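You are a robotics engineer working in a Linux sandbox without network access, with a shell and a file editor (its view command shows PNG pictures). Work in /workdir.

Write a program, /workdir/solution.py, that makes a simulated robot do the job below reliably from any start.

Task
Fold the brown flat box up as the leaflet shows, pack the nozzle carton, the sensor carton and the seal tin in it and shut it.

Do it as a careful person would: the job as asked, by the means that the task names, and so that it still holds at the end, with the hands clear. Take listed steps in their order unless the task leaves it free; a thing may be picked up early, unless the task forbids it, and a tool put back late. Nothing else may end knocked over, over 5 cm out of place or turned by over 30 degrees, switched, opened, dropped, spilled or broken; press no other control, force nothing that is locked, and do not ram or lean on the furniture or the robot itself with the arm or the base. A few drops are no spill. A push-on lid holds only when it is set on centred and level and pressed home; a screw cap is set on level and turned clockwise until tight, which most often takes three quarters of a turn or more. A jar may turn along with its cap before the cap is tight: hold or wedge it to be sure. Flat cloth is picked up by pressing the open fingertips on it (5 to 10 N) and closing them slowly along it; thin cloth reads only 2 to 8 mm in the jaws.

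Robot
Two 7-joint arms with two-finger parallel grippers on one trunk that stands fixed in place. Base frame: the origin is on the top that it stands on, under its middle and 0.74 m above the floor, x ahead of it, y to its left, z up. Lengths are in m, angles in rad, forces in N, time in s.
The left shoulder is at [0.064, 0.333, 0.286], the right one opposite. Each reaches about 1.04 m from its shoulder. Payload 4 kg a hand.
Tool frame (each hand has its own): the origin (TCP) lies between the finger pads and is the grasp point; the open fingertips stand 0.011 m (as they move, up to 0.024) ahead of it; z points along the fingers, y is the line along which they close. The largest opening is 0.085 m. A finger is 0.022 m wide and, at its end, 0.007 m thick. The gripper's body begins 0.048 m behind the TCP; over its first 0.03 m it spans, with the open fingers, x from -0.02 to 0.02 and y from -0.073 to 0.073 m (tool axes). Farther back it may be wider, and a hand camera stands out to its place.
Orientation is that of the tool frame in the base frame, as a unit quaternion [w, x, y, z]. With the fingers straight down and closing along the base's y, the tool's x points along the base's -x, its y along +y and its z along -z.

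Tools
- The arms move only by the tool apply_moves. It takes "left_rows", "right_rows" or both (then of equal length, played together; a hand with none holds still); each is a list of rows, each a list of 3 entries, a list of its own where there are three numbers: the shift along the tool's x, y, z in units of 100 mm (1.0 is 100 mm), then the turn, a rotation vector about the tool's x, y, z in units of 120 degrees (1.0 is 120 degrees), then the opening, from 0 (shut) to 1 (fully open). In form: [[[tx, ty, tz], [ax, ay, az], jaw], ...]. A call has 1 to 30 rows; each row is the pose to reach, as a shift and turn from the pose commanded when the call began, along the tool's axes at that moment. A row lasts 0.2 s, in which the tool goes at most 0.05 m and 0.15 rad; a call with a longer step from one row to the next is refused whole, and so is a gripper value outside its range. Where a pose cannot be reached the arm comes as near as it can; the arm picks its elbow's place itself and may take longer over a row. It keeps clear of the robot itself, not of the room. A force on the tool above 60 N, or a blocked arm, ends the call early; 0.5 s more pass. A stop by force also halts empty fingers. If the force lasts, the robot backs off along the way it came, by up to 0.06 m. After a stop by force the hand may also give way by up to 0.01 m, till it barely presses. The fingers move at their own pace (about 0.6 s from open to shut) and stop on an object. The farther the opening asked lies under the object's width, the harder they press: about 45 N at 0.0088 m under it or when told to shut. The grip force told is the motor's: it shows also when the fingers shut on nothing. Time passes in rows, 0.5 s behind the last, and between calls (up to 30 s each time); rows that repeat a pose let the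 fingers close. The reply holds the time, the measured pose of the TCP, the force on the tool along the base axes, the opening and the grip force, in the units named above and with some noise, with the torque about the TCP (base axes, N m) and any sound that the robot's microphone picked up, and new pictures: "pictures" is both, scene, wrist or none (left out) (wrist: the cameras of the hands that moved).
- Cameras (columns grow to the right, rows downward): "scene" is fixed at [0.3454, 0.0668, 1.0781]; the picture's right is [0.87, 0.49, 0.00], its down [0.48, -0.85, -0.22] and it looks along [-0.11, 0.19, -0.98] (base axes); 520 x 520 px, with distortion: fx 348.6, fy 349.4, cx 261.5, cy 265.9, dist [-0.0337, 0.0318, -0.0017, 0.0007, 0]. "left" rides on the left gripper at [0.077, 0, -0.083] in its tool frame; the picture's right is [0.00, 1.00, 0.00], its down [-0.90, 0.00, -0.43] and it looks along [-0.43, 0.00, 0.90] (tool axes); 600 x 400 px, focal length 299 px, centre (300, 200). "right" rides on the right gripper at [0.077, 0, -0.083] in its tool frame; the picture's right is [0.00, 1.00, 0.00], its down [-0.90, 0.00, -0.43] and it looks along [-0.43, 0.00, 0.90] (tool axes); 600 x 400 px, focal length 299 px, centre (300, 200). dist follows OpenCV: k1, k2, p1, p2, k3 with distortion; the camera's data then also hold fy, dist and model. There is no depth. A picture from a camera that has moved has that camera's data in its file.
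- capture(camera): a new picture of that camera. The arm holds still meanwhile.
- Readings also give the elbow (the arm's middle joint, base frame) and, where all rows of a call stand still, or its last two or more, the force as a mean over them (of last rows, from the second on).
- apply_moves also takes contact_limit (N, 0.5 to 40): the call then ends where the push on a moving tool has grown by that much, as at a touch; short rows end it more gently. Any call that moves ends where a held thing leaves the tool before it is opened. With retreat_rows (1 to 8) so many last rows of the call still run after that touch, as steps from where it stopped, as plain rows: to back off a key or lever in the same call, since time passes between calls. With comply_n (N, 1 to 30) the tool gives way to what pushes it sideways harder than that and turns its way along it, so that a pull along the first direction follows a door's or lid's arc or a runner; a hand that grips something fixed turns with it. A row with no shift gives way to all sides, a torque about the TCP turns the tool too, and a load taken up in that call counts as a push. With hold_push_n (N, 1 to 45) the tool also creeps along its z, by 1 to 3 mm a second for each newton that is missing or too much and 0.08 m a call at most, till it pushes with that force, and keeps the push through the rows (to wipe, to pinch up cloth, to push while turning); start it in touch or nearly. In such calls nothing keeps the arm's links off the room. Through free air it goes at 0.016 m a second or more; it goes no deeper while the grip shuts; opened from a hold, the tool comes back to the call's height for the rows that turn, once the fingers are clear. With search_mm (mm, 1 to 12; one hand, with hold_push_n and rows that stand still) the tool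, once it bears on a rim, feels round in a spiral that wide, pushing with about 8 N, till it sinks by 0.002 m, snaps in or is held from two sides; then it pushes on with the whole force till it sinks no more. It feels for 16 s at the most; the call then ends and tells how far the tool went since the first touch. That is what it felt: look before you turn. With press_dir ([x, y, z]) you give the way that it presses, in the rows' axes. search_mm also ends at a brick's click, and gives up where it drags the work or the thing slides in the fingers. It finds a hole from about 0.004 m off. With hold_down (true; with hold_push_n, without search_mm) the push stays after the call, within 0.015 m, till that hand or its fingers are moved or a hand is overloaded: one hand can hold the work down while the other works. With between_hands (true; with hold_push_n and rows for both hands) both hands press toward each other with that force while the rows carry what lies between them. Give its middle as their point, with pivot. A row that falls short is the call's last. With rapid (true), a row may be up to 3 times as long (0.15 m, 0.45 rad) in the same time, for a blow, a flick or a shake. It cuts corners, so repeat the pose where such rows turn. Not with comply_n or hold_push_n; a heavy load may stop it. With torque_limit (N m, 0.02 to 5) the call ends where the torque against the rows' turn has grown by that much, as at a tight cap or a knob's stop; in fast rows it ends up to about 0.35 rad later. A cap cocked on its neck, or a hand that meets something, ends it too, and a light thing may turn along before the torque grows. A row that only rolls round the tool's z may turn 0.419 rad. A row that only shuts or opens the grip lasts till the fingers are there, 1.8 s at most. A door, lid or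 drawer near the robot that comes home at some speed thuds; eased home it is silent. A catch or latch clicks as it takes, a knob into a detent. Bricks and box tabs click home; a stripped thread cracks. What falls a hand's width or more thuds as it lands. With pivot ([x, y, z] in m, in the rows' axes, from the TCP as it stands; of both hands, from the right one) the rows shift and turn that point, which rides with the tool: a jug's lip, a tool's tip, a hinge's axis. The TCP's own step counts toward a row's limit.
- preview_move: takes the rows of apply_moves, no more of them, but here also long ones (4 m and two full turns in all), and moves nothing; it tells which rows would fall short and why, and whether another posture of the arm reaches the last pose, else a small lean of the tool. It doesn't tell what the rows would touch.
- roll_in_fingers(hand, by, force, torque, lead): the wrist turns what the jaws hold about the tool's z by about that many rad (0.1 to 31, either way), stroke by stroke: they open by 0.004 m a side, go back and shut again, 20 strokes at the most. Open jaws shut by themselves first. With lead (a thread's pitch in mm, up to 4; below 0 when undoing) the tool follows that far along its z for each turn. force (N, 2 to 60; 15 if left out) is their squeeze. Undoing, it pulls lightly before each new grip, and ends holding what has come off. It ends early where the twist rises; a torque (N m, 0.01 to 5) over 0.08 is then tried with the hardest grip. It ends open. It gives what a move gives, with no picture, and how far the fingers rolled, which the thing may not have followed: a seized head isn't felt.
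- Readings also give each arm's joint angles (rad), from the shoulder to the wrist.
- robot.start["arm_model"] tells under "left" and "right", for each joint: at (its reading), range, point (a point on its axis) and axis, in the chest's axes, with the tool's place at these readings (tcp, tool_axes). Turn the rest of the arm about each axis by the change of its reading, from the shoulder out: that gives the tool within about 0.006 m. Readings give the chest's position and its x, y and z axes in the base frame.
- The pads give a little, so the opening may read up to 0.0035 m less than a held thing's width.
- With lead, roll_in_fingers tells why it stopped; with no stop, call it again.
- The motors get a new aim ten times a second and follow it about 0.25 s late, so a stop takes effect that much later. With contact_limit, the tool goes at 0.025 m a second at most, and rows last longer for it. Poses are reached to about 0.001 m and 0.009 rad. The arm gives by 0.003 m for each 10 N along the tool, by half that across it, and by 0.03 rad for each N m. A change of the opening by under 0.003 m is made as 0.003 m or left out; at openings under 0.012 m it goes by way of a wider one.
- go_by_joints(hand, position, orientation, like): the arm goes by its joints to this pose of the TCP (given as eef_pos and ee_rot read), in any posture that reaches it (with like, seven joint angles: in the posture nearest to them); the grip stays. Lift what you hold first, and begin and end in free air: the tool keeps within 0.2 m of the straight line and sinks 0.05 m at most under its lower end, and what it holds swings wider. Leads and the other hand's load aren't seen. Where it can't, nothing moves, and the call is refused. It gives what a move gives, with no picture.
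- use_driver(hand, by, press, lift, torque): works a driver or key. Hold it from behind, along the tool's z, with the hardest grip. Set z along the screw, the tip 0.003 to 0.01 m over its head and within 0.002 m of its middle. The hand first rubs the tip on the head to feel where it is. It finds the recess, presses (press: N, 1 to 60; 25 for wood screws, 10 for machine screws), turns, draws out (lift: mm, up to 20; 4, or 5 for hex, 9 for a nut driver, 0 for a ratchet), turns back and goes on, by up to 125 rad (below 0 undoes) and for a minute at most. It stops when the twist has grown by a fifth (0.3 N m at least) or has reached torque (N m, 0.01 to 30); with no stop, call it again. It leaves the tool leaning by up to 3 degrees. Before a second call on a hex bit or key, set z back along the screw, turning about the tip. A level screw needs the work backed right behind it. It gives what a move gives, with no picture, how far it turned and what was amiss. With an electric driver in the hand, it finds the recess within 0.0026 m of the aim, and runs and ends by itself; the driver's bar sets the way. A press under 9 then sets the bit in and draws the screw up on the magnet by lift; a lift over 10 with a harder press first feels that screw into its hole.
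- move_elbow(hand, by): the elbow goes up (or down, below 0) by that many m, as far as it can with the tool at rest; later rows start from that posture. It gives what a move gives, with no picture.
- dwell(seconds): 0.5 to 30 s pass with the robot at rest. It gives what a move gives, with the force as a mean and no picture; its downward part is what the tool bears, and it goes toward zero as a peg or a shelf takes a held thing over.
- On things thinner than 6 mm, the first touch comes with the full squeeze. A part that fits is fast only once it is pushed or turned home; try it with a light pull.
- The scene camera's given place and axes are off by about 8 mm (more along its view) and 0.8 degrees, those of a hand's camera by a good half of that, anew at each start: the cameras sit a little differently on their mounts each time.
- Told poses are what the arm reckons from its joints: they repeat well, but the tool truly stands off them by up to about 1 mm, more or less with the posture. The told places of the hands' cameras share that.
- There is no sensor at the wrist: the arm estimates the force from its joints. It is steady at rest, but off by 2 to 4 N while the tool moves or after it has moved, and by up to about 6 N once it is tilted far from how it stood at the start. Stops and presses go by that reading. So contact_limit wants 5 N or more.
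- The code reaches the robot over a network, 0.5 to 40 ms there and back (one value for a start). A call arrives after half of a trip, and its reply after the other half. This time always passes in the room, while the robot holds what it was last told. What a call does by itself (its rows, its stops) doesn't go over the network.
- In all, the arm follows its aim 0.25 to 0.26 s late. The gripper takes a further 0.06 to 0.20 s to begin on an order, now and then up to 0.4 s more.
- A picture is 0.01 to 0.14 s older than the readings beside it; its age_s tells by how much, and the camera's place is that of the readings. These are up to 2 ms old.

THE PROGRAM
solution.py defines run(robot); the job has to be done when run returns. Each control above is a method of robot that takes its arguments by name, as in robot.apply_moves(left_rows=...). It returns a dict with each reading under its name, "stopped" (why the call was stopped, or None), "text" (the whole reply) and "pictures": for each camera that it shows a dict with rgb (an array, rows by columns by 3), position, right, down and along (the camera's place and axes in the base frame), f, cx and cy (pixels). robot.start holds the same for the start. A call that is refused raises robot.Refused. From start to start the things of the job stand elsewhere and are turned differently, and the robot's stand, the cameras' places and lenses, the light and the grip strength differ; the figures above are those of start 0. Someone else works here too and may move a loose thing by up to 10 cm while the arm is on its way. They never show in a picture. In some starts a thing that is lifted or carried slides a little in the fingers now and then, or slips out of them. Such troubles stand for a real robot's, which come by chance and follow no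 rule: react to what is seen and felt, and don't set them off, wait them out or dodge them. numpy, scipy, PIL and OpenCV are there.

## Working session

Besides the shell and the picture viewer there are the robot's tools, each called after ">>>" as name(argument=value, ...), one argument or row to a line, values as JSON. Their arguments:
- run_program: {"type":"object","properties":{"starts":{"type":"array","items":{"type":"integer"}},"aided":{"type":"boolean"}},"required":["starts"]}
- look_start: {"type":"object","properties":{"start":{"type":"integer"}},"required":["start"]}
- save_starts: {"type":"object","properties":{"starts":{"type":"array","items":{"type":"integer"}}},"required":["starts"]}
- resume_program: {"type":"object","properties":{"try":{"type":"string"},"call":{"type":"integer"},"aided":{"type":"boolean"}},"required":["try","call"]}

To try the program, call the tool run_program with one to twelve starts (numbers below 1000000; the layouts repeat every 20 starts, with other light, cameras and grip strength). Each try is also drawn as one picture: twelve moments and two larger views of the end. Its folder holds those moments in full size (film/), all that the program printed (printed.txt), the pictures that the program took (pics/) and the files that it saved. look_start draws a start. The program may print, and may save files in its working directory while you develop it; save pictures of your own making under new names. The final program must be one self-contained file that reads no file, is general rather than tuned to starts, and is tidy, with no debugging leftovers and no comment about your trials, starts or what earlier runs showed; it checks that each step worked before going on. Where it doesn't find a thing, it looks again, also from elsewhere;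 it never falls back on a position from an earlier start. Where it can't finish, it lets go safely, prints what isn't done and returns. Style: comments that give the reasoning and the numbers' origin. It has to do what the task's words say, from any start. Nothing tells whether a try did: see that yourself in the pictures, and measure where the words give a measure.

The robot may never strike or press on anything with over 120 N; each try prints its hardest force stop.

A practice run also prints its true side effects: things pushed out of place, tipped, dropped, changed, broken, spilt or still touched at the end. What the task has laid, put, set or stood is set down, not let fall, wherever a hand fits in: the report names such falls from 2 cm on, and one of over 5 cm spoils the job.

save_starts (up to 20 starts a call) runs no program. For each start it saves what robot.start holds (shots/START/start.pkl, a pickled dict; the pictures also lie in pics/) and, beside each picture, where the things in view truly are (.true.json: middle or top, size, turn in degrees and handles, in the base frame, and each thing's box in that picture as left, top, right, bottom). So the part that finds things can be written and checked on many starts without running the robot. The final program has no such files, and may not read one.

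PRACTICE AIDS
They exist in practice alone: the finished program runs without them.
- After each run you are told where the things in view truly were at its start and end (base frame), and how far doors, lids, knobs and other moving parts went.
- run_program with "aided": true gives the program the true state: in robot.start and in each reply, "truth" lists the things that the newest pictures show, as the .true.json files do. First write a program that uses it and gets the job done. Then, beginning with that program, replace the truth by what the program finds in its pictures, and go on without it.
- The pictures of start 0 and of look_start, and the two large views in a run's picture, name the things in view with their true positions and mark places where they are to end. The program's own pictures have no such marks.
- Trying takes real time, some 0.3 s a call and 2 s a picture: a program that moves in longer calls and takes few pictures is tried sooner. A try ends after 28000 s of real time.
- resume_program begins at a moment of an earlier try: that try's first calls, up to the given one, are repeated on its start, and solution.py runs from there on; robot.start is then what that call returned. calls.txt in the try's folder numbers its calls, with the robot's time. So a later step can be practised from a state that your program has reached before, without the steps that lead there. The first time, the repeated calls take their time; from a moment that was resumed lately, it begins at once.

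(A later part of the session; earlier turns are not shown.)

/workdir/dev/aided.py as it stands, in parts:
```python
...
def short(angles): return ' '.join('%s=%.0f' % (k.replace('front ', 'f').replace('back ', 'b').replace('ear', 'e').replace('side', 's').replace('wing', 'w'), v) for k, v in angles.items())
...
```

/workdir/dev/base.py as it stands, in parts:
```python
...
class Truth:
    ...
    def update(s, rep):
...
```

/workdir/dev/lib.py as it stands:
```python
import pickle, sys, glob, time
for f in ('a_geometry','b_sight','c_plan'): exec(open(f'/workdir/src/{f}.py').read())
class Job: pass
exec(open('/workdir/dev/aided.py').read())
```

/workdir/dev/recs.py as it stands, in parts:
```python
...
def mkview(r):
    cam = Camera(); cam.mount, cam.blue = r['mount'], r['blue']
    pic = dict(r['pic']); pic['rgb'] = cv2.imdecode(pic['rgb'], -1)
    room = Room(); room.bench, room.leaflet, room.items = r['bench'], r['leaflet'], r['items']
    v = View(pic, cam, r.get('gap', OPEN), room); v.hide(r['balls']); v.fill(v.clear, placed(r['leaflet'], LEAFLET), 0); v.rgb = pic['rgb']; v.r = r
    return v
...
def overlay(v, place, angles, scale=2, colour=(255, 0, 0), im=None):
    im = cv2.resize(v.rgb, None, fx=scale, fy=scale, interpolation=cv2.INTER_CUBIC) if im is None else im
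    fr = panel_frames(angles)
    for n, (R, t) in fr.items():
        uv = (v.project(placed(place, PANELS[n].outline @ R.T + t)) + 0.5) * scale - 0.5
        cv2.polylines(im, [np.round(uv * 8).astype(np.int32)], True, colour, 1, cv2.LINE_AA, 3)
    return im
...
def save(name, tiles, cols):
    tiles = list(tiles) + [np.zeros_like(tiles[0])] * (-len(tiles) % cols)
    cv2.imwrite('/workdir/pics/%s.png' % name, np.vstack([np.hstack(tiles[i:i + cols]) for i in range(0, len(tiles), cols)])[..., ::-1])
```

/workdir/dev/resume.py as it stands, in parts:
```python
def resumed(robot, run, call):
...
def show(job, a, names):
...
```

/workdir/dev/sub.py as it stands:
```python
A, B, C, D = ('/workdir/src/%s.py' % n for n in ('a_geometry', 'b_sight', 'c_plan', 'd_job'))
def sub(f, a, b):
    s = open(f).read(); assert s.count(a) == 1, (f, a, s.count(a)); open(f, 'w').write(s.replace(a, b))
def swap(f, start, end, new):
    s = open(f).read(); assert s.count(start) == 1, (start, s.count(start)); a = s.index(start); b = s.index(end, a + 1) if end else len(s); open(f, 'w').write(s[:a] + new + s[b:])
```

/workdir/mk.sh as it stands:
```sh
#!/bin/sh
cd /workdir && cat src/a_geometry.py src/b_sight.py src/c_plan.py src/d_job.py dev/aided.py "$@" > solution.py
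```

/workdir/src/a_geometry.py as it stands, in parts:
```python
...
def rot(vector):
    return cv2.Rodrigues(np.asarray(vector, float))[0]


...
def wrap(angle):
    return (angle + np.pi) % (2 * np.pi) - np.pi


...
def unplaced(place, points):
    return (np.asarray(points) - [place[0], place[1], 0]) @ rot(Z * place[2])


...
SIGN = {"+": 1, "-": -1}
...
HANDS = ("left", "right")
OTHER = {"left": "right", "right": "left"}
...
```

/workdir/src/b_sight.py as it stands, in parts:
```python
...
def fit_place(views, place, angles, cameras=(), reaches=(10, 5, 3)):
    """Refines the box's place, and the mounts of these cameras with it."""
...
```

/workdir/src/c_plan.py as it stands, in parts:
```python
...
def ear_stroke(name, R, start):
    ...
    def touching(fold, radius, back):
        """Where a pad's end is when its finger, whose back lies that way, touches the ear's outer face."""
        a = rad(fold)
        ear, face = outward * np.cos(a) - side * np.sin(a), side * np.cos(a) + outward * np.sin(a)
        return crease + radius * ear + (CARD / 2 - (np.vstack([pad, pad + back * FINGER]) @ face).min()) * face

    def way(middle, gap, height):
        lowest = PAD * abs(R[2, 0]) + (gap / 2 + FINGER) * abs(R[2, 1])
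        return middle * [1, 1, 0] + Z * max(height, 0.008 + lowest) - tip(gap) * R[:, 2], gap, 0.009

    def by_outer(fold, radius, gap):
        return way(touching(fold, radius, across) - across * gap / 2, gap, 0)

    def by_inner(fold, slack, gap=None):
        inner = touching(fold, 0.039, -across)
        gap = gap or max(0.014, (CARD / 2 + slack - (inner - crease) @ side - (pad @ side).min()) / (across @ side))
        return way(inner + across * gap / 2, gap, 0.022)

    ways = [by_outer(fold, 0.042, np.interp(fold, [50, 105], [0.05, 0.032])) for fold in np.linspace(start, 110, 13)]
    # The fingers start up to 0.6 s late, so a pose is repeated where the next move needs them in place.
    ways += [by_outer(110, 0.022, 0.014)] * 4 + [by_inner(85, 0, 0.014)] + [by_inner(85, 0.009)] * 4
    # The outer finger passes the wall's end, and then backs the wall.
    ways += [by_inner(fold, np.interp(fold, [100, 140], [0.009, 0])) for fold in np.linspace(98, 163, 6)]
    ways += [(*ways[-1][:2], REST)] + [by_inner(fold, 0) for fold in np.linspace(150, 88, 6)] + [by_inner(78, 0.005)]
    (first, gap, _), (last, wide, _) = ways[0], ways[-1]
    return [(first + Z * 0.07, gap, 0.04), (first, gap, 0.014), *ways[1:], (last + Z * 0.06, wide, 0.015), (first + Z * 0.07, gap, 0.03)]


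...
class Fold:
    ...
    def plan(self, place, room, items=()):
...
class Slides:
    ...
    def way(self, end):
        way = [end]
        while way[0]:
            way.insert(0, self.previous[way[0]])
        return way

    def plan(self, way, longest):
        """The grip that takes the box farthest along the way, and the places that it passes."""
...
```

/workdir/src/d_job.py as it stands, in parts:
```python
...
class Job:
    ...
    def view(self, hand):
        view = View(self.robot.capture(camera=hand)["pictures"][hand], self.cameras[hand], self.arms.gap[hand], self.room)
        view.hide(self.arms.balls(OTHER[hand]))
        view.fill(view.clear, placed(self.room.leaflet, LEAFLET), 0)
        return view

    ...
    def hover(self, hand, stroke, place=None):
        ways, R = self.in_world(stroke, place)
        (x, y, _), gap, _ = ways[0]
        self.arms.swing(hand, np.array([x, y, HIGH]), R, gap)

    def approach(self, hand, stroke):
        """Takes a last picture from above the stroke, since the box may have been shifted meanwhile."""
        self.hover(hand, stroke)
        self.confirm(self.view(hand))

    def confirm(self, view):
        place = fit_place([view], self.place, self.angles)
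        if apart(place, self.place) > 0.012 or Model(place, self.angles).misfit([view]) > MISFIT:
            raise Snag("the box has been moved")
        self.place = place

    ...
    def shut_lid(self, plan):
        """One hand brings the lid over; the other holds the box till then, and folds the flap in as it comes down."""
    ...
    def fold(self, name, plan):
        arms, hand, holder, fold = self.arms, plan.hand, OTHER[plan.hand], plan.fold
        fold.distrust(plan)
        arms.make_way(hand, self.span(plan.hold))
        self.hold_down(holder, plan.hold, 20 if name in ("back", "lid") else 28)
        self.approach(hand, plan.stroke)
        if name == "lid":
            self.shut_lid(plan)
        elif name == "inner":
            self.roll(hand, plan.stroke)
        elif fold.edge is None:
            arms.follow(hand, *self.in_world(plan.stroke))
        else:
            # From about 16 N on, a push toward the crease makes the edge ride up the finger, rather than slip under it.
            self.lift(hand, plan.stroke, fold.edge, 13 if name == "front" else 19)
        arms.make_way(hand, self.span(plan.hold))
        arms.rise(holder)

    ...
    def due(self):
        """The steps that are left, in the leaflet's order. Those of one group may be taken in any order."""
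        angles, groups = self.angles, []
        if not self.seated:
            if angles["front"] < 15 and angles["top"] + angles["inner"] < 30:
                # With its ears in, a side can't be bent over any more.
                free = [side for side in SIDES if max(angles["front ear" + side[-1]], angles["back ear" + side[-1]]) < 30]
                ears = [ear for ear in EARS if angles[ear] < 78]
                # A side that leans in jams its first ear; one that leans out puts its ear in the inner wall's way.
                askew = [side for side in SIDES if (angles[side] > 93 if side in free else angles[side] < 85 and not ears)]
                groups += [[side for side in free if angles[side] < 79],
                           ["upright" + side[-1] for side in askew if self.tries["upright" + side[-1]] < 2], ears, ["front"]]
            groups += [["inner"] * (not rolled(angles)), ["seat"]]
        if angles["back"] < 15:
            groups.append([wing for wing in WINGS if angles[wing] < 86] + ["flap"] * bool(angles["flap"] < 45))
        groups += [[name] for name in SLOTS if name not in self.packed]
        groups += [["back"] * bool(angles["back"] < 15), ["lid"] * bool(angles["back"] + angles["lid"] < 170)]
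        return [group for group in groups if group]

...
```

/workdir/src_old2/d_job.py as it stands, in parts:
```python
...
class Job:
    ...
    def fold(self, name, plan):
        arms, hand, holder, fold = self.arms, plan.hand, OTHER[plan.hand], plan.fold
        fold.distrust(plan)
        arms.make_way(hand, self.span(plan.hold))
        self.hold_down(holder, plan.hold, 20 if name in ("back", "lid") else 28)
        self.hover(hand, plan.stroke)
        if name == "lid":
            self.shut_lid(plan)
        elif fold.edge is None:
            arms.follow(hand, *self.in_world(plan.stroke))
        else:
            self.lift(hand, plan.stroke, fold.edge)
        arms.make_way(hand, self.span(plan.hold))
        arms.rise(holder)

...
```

```bash
cd /workdir; for s in 26 37 38 29; do echo == $s; tail -8 runs/070_start$s/printed.txt | cut -c1-200; done; cat dev/m10.py; cat dev/m6.py
```

```text
== 26
Looking again: stopped in row 4 (right hand): the held thing left the tool.
#461 NOZZ(r12) 
#491 NOZZ(r14) 
#526 SENS(l6) 
#547 SEAL(l11) 
#566 back(r11) back=23 flap=53 
#591 lid(r6) shift[0 6 0] CONFIRM[-1 6] back=88 lid=92 flap=87 be-=91 
DONE t=1213
== 37
Looking again: the box has been moved.
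#592 lid(r19) PLACE[1 3 0] SEEN flap=42 w+=87 lid=25 back=4
Looking again: the box has been moved.
#614 flap(r16) CONFIRM[0 4] back=4 SEEN flap=74
#633 back(r16) back=20 PLACE[2 2 0]
#651 back(r15) shift[-4 -1 0] shift[4 -1 -1] PLACE[1 3 0]
#677 lid(r15) shift[4 5 -1] CONFIRM[3 7] back=88 lid=92 flap=87 
DONE t=1381
== 38
#462 slide[230 25 187] 
#500 wing-(r12) w-=92 
#523 NOZZ(l14) 
#547 SENS(l6) 
#570 SEAL(l13) 
#591 back(r12) back=22 flap=55 
#618 lid(r9) shift[0 4 0] CONFIRM[1 6] back=88 lid=92 flap=87 be+=91 
DONE t=1279
== 29
#631 SENS(r6) 
   !! #637 right hand : row 3 (row 3: the arm would meet the other arm; short by 0.022 m and 0.
Looking again: the right hand did not reach its pose.
#644 SEAL(r15) 
#665 SEAL(r11) 
#687 back(r6) back=23 flap=54 
#714 lid(r6) back=88 lid=92 flap=88 
DONE t=1452
exec(open('/workdir/dev/recs.py').read()); exec(open('/workdir/src/d_job.py').read())
np.random.seed(1)
for run in sys.argv[1:]:
    L = looks('/workdir/runs/' + run); job = Job.__new__(Job); job.room = Room(); job.angles = dict.fromkeys(PANELS, 0.0); job.seated = False; job.lost = set()
    for l in L:
        views = [mkview(r) for r in l['recs']]; job.room = views[0].room; job.packed = dict(l['packed']); job.busy = l['moving'][0] if l['moving'] else None
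        job.box_views = lambda after: views; job.sweep = lambda: views; job.view_of = lambda *a, **k: views[0]
        a = np.random.uniform(0, 6.3); job.place = l['place'] + [0.09 * np.cos(a), 0.09 * np.sin(a), np.random.uniform(-.3, .3)]; t = time.time()
        try: job.look()
        except Snag as e: print('snag', e); job.place = l['place']
        if job.busy == 'seat': job.seated = True; job.angles.update(dict.fromkeys(SIDES + EARS[:2], 90))
        d = (job.place - l['place']) * [1000, 1000, 57.3]
        wrong = {k: (round(job.angles[k]), round(v)) for k, v in l['angles'].items() if abs(job.angles[k] - v) > 12}
        if np.abs(d).max() > 3 or wrong: print(run, l['n'], job.busy, d.round(), wrong, '%.1fs' % (time.time() - t))
    print(run, job.due.__name__, job.packed.keys())
exec(open('/workdir/dev/recs.py').read())
tiles = []
for a in sys.argv[1:]:
    run, n = a.split(':'); l = [l for l in looks('/workdir/runs/' + run) if l['n'] == int(n)][0]
    for r in l['recs']:
        v = mkview(r); im = overlay(v, l['place'], l['angles'], 1); im[v.clear == 0] //= 2; im[v.clear == 0, 0] += 40; tiles.append(im)
save('m6', tiles, 2 if len(tiles) < 5 else 3 if len(tiles) < 7 else 4)
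```

```bash
cd /workdir; cat > /tmp/e.py <<'EOF'
exec(open('/workdir/dev/recs.py').read())
tiles = []
for run, a, b in (('26', 566, 580), ('37', 575, 593), ('38', 591, 605), ('37', 651, 665)):
    R = pickle.load(open('runs/070_start%s/records.pkl' % run, 'rb')); true = {}; place = None
    for r in R:
        true.update(r['truth'][1]); place = place if r['truth'][0] is None else r['truth'][0]
        if a < r['n'] < b:
            v = mkview(r); im = overlay(v, place, true, 1); im[v.clear == 0] //= 2; im[v.clear == 0, 0] += 40
            est = fit_place([v], place, r['angles']); est2 = fit_place([v], place, true)
            cv2.putText(im, '%s:%d %s' % (run, r['n'], r['tag']), (5, 20), 0, 0.6, (255, 255, 0)); tiles.append(im)
            print(run, r['n'], r['tag'], 'true', short({k: true[k] for k in ('back', 'lid', 'flap', 'wing+', 'wing-')}), 'est', short({k: r['angles'][k] for k in ('back', 'lid', 'flap', 'wing+', 'wing-')}), ((est - place) * [1000, 1000, 57.3]).round(), ((est2 - place) * [1000, 1000, 57.3]).round())
save('m12', tiles[:9], 3)
EOF
python /tmp/e.py
```

```text
26 568 confirm true back=23 lid=-0 flap=53 w+=95 w-=93 est back=21 lid=0 flap=54 w+=96 w-=90 [ 0. -1. -0.] [ 0. -1.  0.]
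26 572 confirm true back=23 lid=-0 flap=53 w+=95 w-=93 est back=21 lid=0 flap=54 w+=96 w-=90 [-1.  6. -0.] [ 2.  1. -0.]
37 578 confirm true back=22 lid=4 flap=53 w+=94 w-=96 est back=19 lid=0 flap=61 w+=87 w-=94 [-1.  0. -0.] [-1.  0. -0.]
37 582 confirm true back=22 lid=4 flap=53 w+=94 w-=96 est back=19 lid=0 flap=61 w+=87 w-=94 [-2. 17.  1.] [ 2.  3. -0.]
37 588 look true back=22 lid=4 flap=53 w+=94 w-=96 est back=19 lid=0 flap=61 w+=87 w-=94 [1. 4. 0.] [1. 4. 0.]
37 592 look true back=22 lid=4 flap=53 w+=94 w-=96 est back=19 lid=0 flap=61 w+=87 w-=94 [0. 3. 0.] [1. 3. 0.]
38 593 confirm true back=22 lid=-0 flap=55 w+=91 w-=92 est back=21 lid=0 flap=53 w+=93 w-=89 [ 0.  1. -0.] [ 0.  1. -0.]
38 598 confirm true back=22 lid=-0 flap=55 w+=91 w-=92 est back=21 lid=0 flap=53 w+=93 w-=89 [ 1.  6. -0.] [ 3.  4. -0.]
37 654 confirm true back=21 lid=4 flap=53 w+=92 w-=96 est back=15 lid=9 flap=50 w+=87 w-=94 [-1.  2.  0.] [-1.  2.  0.]
37 659 confirm true back=21 lid=4 flap=53 w+=92 w-=96 est back=15 lid=9 flap=50 w+=87 w-=94 [ 3.  7. -0.] [ 2.  3. -0.]
```

View /workdir/pics/m12.png

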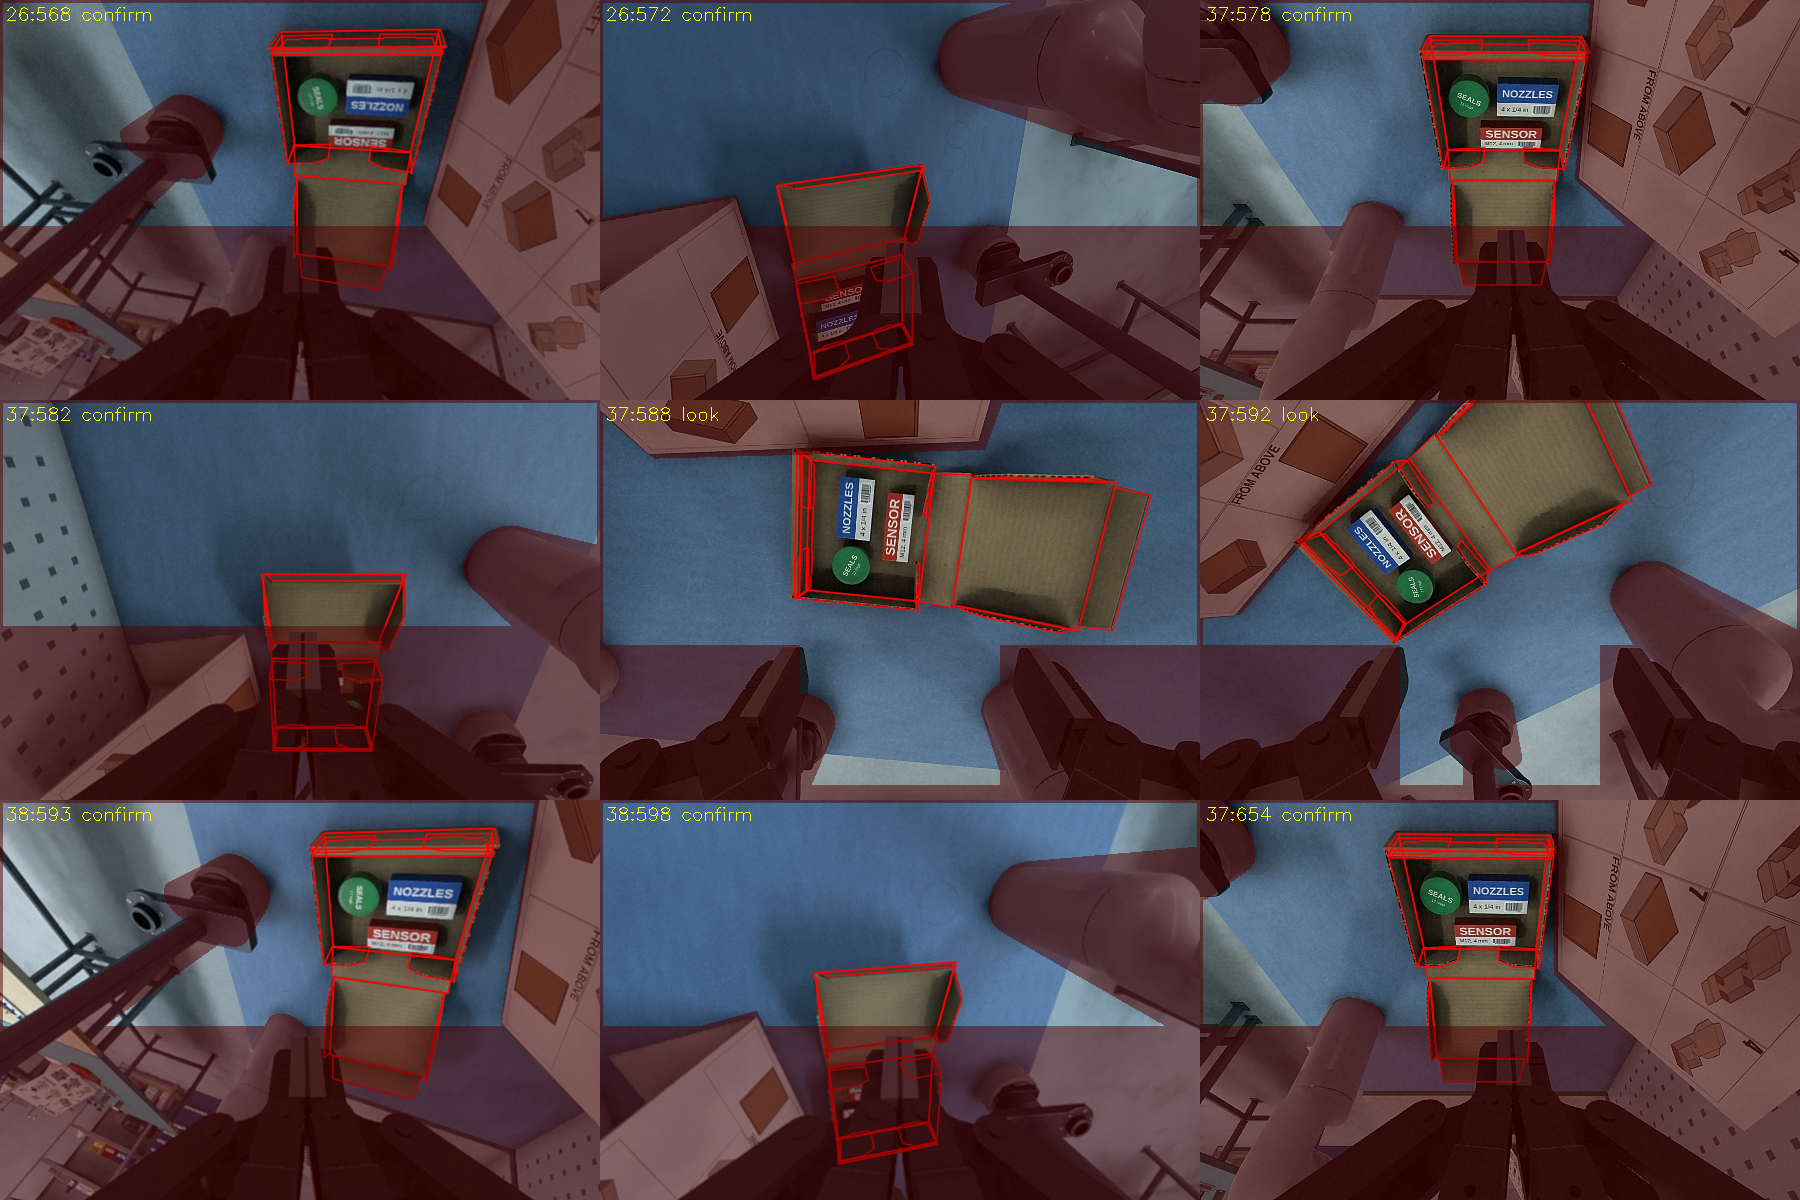

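```bash
cd /workdir; cat > /tmp/e1.py <<'EOF'
exec(open('/workdir/dev/sub.py').read())
sub(D, '''        self.approach(hand, plan.stroke)
        if name == "lid":
            self.shut_lid(plan)
''', '''        self.hover(hand, plan.stroke)
        if name != "lid":  # from there only the raised lid shows, which says little of the box's place
            self.confirm(self.view(hand))
        if name == "lid":
            self.shut_lid(plan)
''')
sub(D, '''        if angles["back"] < 15:
            groups.append(''', '''        raised_by = angles["back"] + angles["lid"]
        if raised_by < 15:
            groups.append(''')
sub(D, '''[["back"] * bool(angles["back"] < 15), ["lid"] * bool(angles["back"] + angles["lid"] < 170)]''', '''[["back"] * bool(raised_by < 15), ["lid"] * bool(raised_by < 170)]''')
EOF
python /tmp/e1.py; grep -h "ear[+-](" runs/070_*/printed.txt | grep "moved\|s[+-]=[678]" | cut -c1-150; cat > dev/ears2.py <<'EOF'
exec(open('/workdir/dev/recs.py').read())
rows = []
for run in sorted(sum((glob.glob('runs/%s_*' % a) for a in sys.argv[1:]), [])):
    try: T=pickle.load(open(run + '/trace.pkl','rb')); R = pickle.load(open(run + '/records.pkl', 'rb'))
    except Exception: continue
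    i = 0
    while i < len(T):
        if 'ear' not in T[i]['tag']: i += 1; continue
        j = i
        while j < len(T) and T[j]['tag'] == T[i]['tag']: j += 1
        S, name = T[i:j], T[i]['tag']; i = j
        d = [t for t in S if t['k'] == 'dwell']
        if not d: continue
        d = d[0]; pl = d['place']; Rb = rot(-Z * pl[2]); h = max(HANDS, key=lambda h: d[h + '_eef_pos'][2] - 0.001 * d[h + '_contact_force'][2]); o = OTHER[h]
        after = [r for r in R if r['n'] > S[-1]['n'] and r['truth'][0] is not None][0]; true = {}
        for r in R:
            if r['n'] <= after['n'] + 6: true.update(r['truth'][1])
        m = unplaced(pl, [*after['truth'][0][:2], 0])[:2] * 1000; yaw = np.degrees(wrap(after['truth'][0][2] - pl[2]))
        z = Rb @ d['cmd'][1][h][:, 2]; s = SIGN[name[-1]]; fb = 1 if 'back' in name else -1
        hp = unplaced(pl, np.array(d[o + '_eef_pos'])); hy = Rb @ d['cmd'][1][o][:, 1]
        rows.append((np.hypot(*m) + abs(yaw) * 2, '%s %d %s %s cam%+.0f wrist out%.0f away%.0f | hold(%.0f %.0f) axis%.0f F%.0f | moved %.0f %.0f %.0f side %.0f ear %.0f' % (run[5:16], d['n'], name, h[0], (Rb @ d['cmd'][1][h][:, 0])[1] * fb, -np.degrees(np.arcsin(z[0])) * s, -np.degrees(np.arcsin(z[1])) * fb, hp[0] * s * 1000, hp[1] * fb * 1000, np.degrees(np.arctan2(hy[1] * fb, hy[0] * s)) % 180, d[o + '_contact_force'][2], m[0] * s, m[1] * fb, yaw * s * fb, true['side' + name[-1]], true[name])))
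rows.sort(reverse=True); print(len(rows))
for r in rows[:14]: print(r[1])
print('...')
for r in rows[14::6]: print(r[1])
EOF
python dev/ears2.py 063 070
```

```text
#251 bear+(r9) s+=88 be+=94 
#211 bear+(r18) be+=95 moved[-12 15 -7]
#242 bear-(r18) s-=83 be-=95 moved[17 -1 6]
#232 bear-(r13) be-=70 moved[29 7 10]
#253 fear+(l16) s+=86 fe+=94 
#321 bear+(r5) be+=68 moved[-23 21 -11]
#362 bear+(r16) s+=76 be+=95 moved[-12 8 -6]
#209 bear+(r8) s+=82 be+=101 moved[-13 6 -6]
#237 bear-(r18) s-=75 be-=92 moved[18 -1 6]
#200 fear-(l18) s-=85 fe-=94 
#225 bear-(r13) CONFIRM[0 4] s-=76 be-=95 moved[16 7 6]
#268 bear-(r18) s-=87 be-=93 
76
070_start29 307 back ear+ r cam-1 wrist out-0 away-0 | hold(-42 -184) axis180 F29 | moved 26 -20 -11 side 86 ear 68
070_start29 220 back ear- r cam+1 wrist out18 away0 | hold(-19 -163) axis45 F29 | moved 26 -16 -10 side 90 ear 70
063_start10 233 back ear+ l cam-1 wrist out5 away-0 | hold(17 -159) axis135 F18 | moved 12 -21 -6 side 78 ear 83
063_start4 230 back ear+ r cam-1 wrist out11 away-12 | hold(-24 -158) axis45 F26 | moved 5 -19 -6 side 94 ear 29
063_start7 316 back ear+ r cam-1 wrist out5 away0 | hold(-51 -158) axis45 F22 | moved 15 -11 -6 side 73 ear 89
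070_start28 196 back ear+ r cam-1 wrist out5 away-0 | hold(-43 -182) axis180 F20 | moved 16 -9 -7 side 82 ear 95
070_start34 221 back ear- r cam-1 wrist out5 away-0 | hold(-16 -156) axis45 F27 | moved 18 -5 -6 side 75 ear 92
070_start28 224 back ear- r cam-1 wrist out5 away-0 | hold(37 -182) axis180 F21 | moved 16 -6 -6 side 83 ear 95
070_start37 211 back ear- r cam+1 wrist out0 away-0 | hold(-16 -154) axis45 F27 | moved 16 -1 -6 side 76 ear 95
070_start29 350 back ear+ r cam-1 wrist out-0 away-0 | hold(-18 -155) axis45 F26 | moved 13 -7 -6 side 76 ear 95
063_start12 237 back ear+ r cam-1 wrist out-0 away-0 | hold(35 -187) axis180 F24 | moved 12 -5 -6 side 78 ear 95
063_start7 278 back ear- r cam-1 wrist out0 away-0 | hold(39 -185) axis0 F32 | moved 15 -4 -4 side 75 ear 95
070_start34 194 back ear+ r cam-1 wrist out-0 away-0 | hold(13 -157) axis135 F30 | moved 12 -2 -6 side 82 ear 101
063_start3 150 back ear+ r cam-1 wrist out5 away0 | hold(13 -163) axis135 F28 | moved 1 -21 -1 side 88 ear 55
...
063_start3 220 back ear- r cam-1 wrist out0 away-0 | hold(-15 -157) axis45 F24 | moved 13 -3 -5 side 76 ear 98
070_start38 228 back ear- r cam+1 wrist out11 away0 | hold(-17 -152) axis45 F27 | moved -1 3 0 side 89 ear 93
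063_start11 364 front ear- r cam-1 wrist out-5 away22 | hold(-38 -189) axis180 F30 | moved 2 -1 -0 side 92 ear 96
063_start8 282 back ear+ r cam-1 wrist out5 away-0 | hold(-39 -180) axis180 F28 | moved -1 0 0 side 89 ear 94
070_start24 235 back ear+ r cam-1 wrist out5 away0 | hold(-38 -180) axis0 F29 | moved -1 1 0 side 88 ear 94
070_start31 276 front ear- r cam-1 wrist out-5 away22 | hold(-37 -189) axis0 F24 | moved 1 -0 0 side 90 ear 95
070_start24 207 front ear- l cam+1 wrist out5 away-0 | hold(19 -42) axis45 F23 | moved -1 1 0 side 89 ear 93
063_start4 185 front ear- l cam-1 wrist out5 away0 | hold(-24 -77) axis90 F26 | moved -0 0 0 side 92 ear 96
063_start5 325 back ear- r cam-1 wrist out-5 away12 | hold(18 -155) axis135 F29 | moved -0 -0 0 side 89 ear 95
070_start24 169 back ear- r cam-1 wrist out-0 away12 | hold(19 -154) axis135 F26 | moved 0 0 0 side 91 ear 96
063_start10 257 back ear- l cam-1 wrist out5 away-0 | hold(-16 -155) axis45 F30 | moved -0 0 0 side 88 ear 94
```

```bash
cd /workdir; grep -n "" runs/070_start37/printed.txt | sed -n 4,9p | cut -c1-120; cat > /tmp/x.py <<'EOF'
def run(robot):
    job = resumed(robot, '070_start37', 198); job.TRACE = ('ear',); job.STEP = 3; job.PICS = 'scene'
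    plan = job.plan('back ear-', job.place, list(job.room.items)); job.tag = 'back ear-'
    job.fold('back ear-', plan); job.save()
    show(job, 0, ['back ear-', 'side-'])
EOF
./mk.sh dev/resume.py /tmp/x.py
```

```text
4:#155 side+(l14) s+=83 fe+=-43 be+=-43 moved[7 3 0]
5:#178 fear+(l18) s+=92 fe+=97 
6:#200 fear-(l18) s-=85 fe-=94 
7:#225 bear-(r13) CONFIRM[0 4] s-=76 be-=95 moved[16 7 6]
8:#239 slide[275 -125 201] 
9:#262 bear+(r6) be+=95 
```

```bash
cd /workdir; sed -i 's/198/200/' /tmp/x.py; ./mk.sh dev/resume.py /tmp/x.py
```

```text
(no output)
```

>>> resume_program(
  try="070_start37",
  call=200,
  aided=true,
)

```text
start 37: the program ran to its end; ended at 450 s after 37 calls; force stops 0; side effects: none; picture: runs/074_start37/film.png
truly, at the start (base frame, m): brown flat box middle [0.171, 0.069, 0.002], turned 167.0 degrees; nozzle carton middle [0.308, 0.299, 0.01], turned 36.0 degrees; brown flat box inside top [0.171, 0.068, 0.003], turned 167.0 degrees; sensor carton middle [0.185, -0.435, 0.01], turned -164.0 degrees; seal tin middle [0.243, 0.417, 0.01], turned 5.0 degrees; leaflet middle [0.497, 0.003, 0.133], turned -83.0 degrees; brown flat box left back ear middle [0.255, -0.059, 0.002], turned to 0.0 degrees (shut 90.0, open 0.0); brown flat box left side middle [0.279, 0.044, 0.002], turned to 0.0 degrees (shut 90.0, open 0.0); brown flat box left lid wing middle [0.221, -0.159, 0.002], turned to 0.0 degrees (shut 90.0, open 0.0); brown flat box left front ear middle [0.304, 0.148, 0.002], turned to -0.0 degrees (shut 90.0, open 0.0); brown flat box back wall middle [0.147, -0.034, 0.002], turned to -0.0 degrees (shut 90.0, open 0.0); brown flat box inner wall middle [0.208, 0.227, 0.002], turned to 0.0 degrees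 (shut 90.0, open 0.0); brown flat box wall top middle [0.202, 0.2, 0.002], turned to -0.0 degrees (shut 90.0, open 0.0); brown flat box lid middle [0.123, -0.132, 0.002], turned to 0.0 degrees (shut 90.0, open 0.0); brown flat box front wall middle [0.196, 0.173, 0.002], turned to -0.0 degrees (shut 90.0, open 0.0)
truly, at the end (base frame, m): brown flat box middle [0.264, -0.087, 0.002], turned -161.0 degrees; nozzle carton middle [0.308, 0.299, 0.01], turned 36.0 degrees; brown flat box inside top [0.265, -0.089, 0.003], turned -161.0 degrees; sensor carton middle [0.185, -0.435, 0.01], turned -164.0 degrees; seal tin middle [0.243, 0.417, 0.01], turned 5.0 degrees; brown flat box right front ear middle [0.186, -0.035, 0.025], turned to 96.6 degrees (shut 90.0, open 0.0); brown flat box left front ear middle [0.3, 0.006, 0.033], turned to 94.1 degrees (shut 90.0, open 0.0); brown flat box inner wall middle [0.211, 0.066, 0.002], turned to -0.1 degrees (shut 90.0, open 0.0); brown flat box wall top middle [0.22, 0.04, 0.002], turned to 0.0 degrees (shut 90.0, open 0.0); brown flat box lid middle [0.332, -0.283, 0.002], turned to -0.1 degrees (shut 90.0, open 0.0); brown flat box front wall middle [0.229, 0.013, 0.002], turned to -0.0 degrees (shut 90.0, open 0.0); brown flat box lid flap middle [0.364, -0.374, 0.002], turned to 0.0 degrees (shut 90.0, open 0.0); brown flat box left lid wing middle [0.428, -0.253, 0.002], turned to -0.2 degrees (shut 90.0, open 0.0); brown flat box left back ear middle [0.351, -0.137, 0.032], turned to 95.4 degrees (shut 90.0, open 0.0); brown flat box right side middle [0.183, -0.115, 0.026], turned to 91.9 degrees (shut 90.0, open 0.0); brown flat box right lid wing middle [0.238, -0.319, 0.002], turned to 0.1 degrees (shut 90.0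, open 0.0)
truly, parts that move: brown flat box left back ear turns from 90 (shut) to 0 (open) degrees: 0 at the start, -68.8 to 163.5 on the way, 95.4 at the end; brown flat box left side turns from 90 (shut) to 0 (open) degrees: 0 at the start, 0 to 159.5 on the way, 75.7 at the end; brown flat box left lid wing turns from 90 (shut) to 0 (open) degrees: 0 at the start, -0.4 to 0.4 on the way, -0.2 at the end; brown flat box left front ear turns from 90 (shut) to 0 (open) degrees: -0 at the start, -74.3 to 161 on the way, 94.1 at the end; brown flat box back wall turns from 90 (shut) to 0 (open) degrees: -0 at the start, -0.8 to 0.2 on the way, 0.1 at the end; brown flat box inner wall turns from 90 (shut) to 0 (open) degrees: 0 at the start, -0.1 to 0.1 on the way, -0.1 at the end; brown flat box wall top turns from 90 (shut) to 0 (open) degrees: -0 at the start, -0 to 0.1 on the way, 0 at the end; brown flat box lid turns from 90 (shut) to 0 (open) degrees: 0 at the start, -0.2 to 0.1 on the way, -0.1 at the end
209 tip[-102 95 189] give[0 0 0] g50 -38 85 box[1 3 0]
210 tip[-102 94 78] give[0 0 -1] g50 -38 85 box[1 3 0]
211 tip[-102 94 43] give[0 0 0] g50 -38 85 box[1 3 0]
212 tip[-101 94 8] give[1 0 0] g50 -38 85 box[1 3 0]
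213 tip[-91 108 8] give[0 0 0] g50 -34 85 box[1 3 0]
214 tip[-75 118 8] give[0 0 0] g50 -13 86 box[1 3 0]
215 tip[-55 120 8] give[0 0 0] g50 14 89 box[1 3 0]
216 tip[-34 111 9] give[0 1 0] g50 57 90 box[1 3 0]
217 tip[-26 91 9] give[1 0 1] g35 96 92 box[1 3 0]
218 tip[-26 78 9] give[0 1 1] g32 114 92 box[1 3 0]
219 tip[-43 82 11] give[4 0 3] g13 107 87 box[-4 5 2]
220 tip[-50 83 12] give[4 0 4] g12 106 86 box[-9 6 3]
221 tip[-55 95 22] give[0 1 0] g14 90 81 box[-9 6 3]
222 tip[-72 95 22] give[0 1 0] g48 74 80 box[-9 6 3]
223 tip[-72 92 23] give[0 2 1] g52 84 79 box[-9 5 3]
224 tip[-73 81 23] give[-3 5 1] g50 113 90 box[-13 0 5]
225 tip[-70 60 22] give[0 0 0] g36 144 79 box[-14 -3 6]
226 tip[-79 43 22] give[0 0 0] g18 164 76 box[-14 -3 6]
228 tip[-69 60 23] give[0 0 1] g39 141 73 box[-14 -3 6]
229 tip[-67 73 22] give[0 0 0] g42 108 75 box[-14 -3 6]
230 tip[-67 88 22] give[0 0 0] g39 95 76 box[-14 -3 6]
231 tip[-71 100 34] give[1 1 0] g42 95 76 box[-14 -3 6]
232 tip[-72 100 70] give[0 0 0] g42 95 76 box[-14 -3 6]
233 tip[-102 94 78] give[0 0 0] g50 95 76 box[-14 -3 6]
```

```bash
cd /workdir; cat > /tmp/e1.py <<'EOF'
exec(open('/workdir/dev/sub.py').read())
sub(C, '''    def by_outer(fold, radius, gap):
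        return way(touching(fold, radius, across) - across * gap / 2, gap, 0)
''', '''    def by_outer(fold, radius, gap, height=0.0):
        return way(touching(fold, radius, across) - across * gap / 2, gap, height)
''')
sub(C, "[by_outer(110, 0.022, 0.014)] * 4", "[by_outer(107, 0.029, 0.014, 0.022)] * 4")
EOF
python /tmp/e1.py; ./mk.sh dev/resume.py /tmp/x.py
```

```text
(no output)
```

>>> resume_program(
  try="070_start37",
  call=200,
  aided=true,
)

```text
start 37: the program ran to its end; ended at 452 s after 38 calls; force stops 0; side effects: none; picture: runs/075_start37/film.png
truly, at the start (base frame, m): brown flat box middle [0.171, 0.069, 0.002], turned 167.0 degrees; nozzle carton middle [0.308, 0.299, 0.01], turned 36.0 degrees; brown flat box inside top [0.171, 0.068, 0.003], turned 167.0 degrees; sensor carton middle [0.185, -0.435, 0.01], turned -164.0 degrees; seal tin middle [0.243, 0.417, 0.01], turned 5.0 degrees; leaflet middle [0.497, 0.003, 0.133], turned -83.0 degrees; brown flat box left back ear middle [0.255, -0.059, 0.002], turned to 0.0 degrees (shut 90.0, open 0.0); brown flat box left side middle [0.279, 0.044, 0.002], turned to 0.0 degrees (shut 90.0, open 0.0); brown flat box left lid wing middle [0.221, -0.159, 0.002], turned to 0.0 degrees (shut 90.0, open 0.0); brown flat box left front ear middle [0.304, 0.148, 0.002], turned to -0.0 degrees (shut 90.0, open 0.0); brown flat box back wall middle [0.147, -0.034, 0.002], turned to -0.0 degrees (shut 90.0, open 0.0); brown flat box inner wall middle [0.208, 0.227, 0.002], turned to 0.0 degrees (shut 90.0, open 0.0); brown flat box wall top middle [0.202, 0.2, 0.002], turned to -0.0 degrees (shut 90.0, open 0.0); brown flat box lid middle [0.123, -0.132, 0.002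], turned to 0.0 degrees (shut 90.0, open 0.0); brown flat box front wall middle [0.196, 0.173, 0.002], turned to -0.0 degrees (shut 90.0, open 0.0)
truly, at the end (base frame, m): brown flat box middle [0.251, -0.097, 0.002], turned -167.0 degrees; nozzle carton middle [0.308, 0.299, 0.01], turned 36.0 degrees; brown flat box inside top [0.252, -0.098, 0.003], turned -167.0 degrees; sensor carton middle [0.185, -0.435, 0.01], turned -164.0 degrees; seal tin middle [0.243, 0.417, 0.01], turned 5.0 degrees; brown flat box right front ear middle [0.179, -0.037, 0.025], turned to 96.7 degrees (shut 90.0, open 0.0); brown flat box left front ear middle [0.29, -0.009, 0.026], turned to 94.2 degrees (shut 90.0, open 0.0); brown flat box inner wall middle [0.214, 0.061, 0.002], turned to -0.0 degrees (shut 90.0, open 0.0); brown flat box wall top middle [0.221, 0.034, 0.002], turned to 0.1 degrees (shut 90.0, open 0.0); brown flat box left lid wing middle [0.398, -0.278, 0.002], turned to 0.3 degrees (shut 90.0, open 0.0); brown flat box front wall middle [0.227, 0.007, 0.002], turned to -0.0 degrees (shut 90.0, open 0.0); brown flat box lid middle [0.299, -0.298, 0.002], turned to 0.1 degrees (shut 90.0, open 0.0); brown flat box left back ear middle [0.326, -0.156, 0.026], turned to 96.5 degrees (shut 90.0, open 0.0); brown flat box lid flap middle [0.321, -0.392, 0.002], turned to 0.0 degrees (shut 90.0, open 0.0); brown flat box right side middle [0.168, -0.116, 0.026], turned to 91.9 degrees (shut 90.0, open 0.0); brown flat box back wall middle [0.276, -0.2, 0.002], turned to -0.1 degrees (shut 90.0, open 0.0)
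truly, parts that move: brown flat box left back ear turns from 90 (shut) to 0 (open) degrees: 0 at the start, -37.9 to 164.5 on the way, 96.5 at the end; brown flat box left side turns from 90 (shut) to 0 (open) degrees: 0 at the start, 0 to 91.9 on the way, 89.7 at the end; brown flat box left lid wing turns from 90 (shut) to 0 (open) degrees: 0 at the start, 0 to 0.4 on the way, 0.3 at the end; brown flat box left front ear turns from 90 (shut) to 0 (open) degrees: -0 at the start, -0 to 94.3 on the way, 94.2 at the end; brown flat box back wall turns from 90 (shut) to 0 (open) degrees: -0 at the start, -0.1 to -0 on the way, -0.1 at the end; brown flat box inner wall turns from 90 (shut) to 0 (open) degrees: 0 at the start, 0 to 0 on the way, -0 at the end; brown flat box wall top turns from 90 (shut) to 0 (open) degrees: -0 at the start, -0 to 0.1 on the way, 0.1 at the end; brown flat box lid turns from 90 (shut) to 0 (open) degrees: 0 at the start, 0 to 0.1 on the way, 0.1 at the end
210 tip[-101 96 189] give[0 1 0] g50 -38 85 box[1 3 0]
211 tip[-101 94 78] give[1 0 0] g50 -38 85 box[1 3 0]
212 tip[-102 94 36] give[0 0 0] g50 -38 85 box[1 3 0]
213 tip[-99 99 8] give[0 1 0] g50 -38 85 box[1 3 0]
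214 tip[-86 113 8] give[0 1 0] g50 -27 85 box[1 3 0]
215 tip[-69 120 9] give[0 1 1] g50 -5 86 box[1 3 0]
216 tip[-49 119 9] give[-1 1 1] g50 27 90 box[1 3 0]
217 tip[-30 105 9] give[0 1 1] g44 71 90 box[1 3 0]
218 tip[-26 88 9] give[0 1 1] g35 101 92 box[1 3 0]
219 tip[-33 80 13] give[0 1 1] g14 110 87 box[1 3 0]
220 tip[-48 84 23] give[0 1 1] g14 109 80 box[1 3 0]
221 tip[-52 90 23] give[0 1 1] g14 99 80 box[1 3 0]
222 tip[-74 95 22] give[-1 1 0] g48 89 81 box[1 3 0]
223 tip[-73 95 22] give[0 1 0] g48 89 81 box[1 3 0]
224 tip[-71 81 22] give[0 1 0] g48 107 82 box[1 3 0]
225 tip[-70 66 22] give[-1 1 0] g43 126 85 box[1 3 0]
226 tip[-74 48 22] give[0 0 0] g27 152 90 box[1 3 0]
227 tip[-80 42 22] give[0 0 0] g18 164 89 box[1 3 0]
229 tip[-70 60 23] give[-1 0 1] g40 134 89 box[1 3 0]
230 tip[-68 75 22] give[-1 1 0] g43 116 89 box[1 3 0]
231 tip[-67 89 22] give[0 1 0] g40 98 90 box[1 3 0]
232 tip[-72 100 38] give[0 1 1] g43 96 90 box[1 3 0]
233 tip[-72 100 82] give[0 1 0] g43 96 90 box[1 3 0]
234 tip[-102 95 79] give[0 1 0] g50 96 90 box[1 4 0]
```

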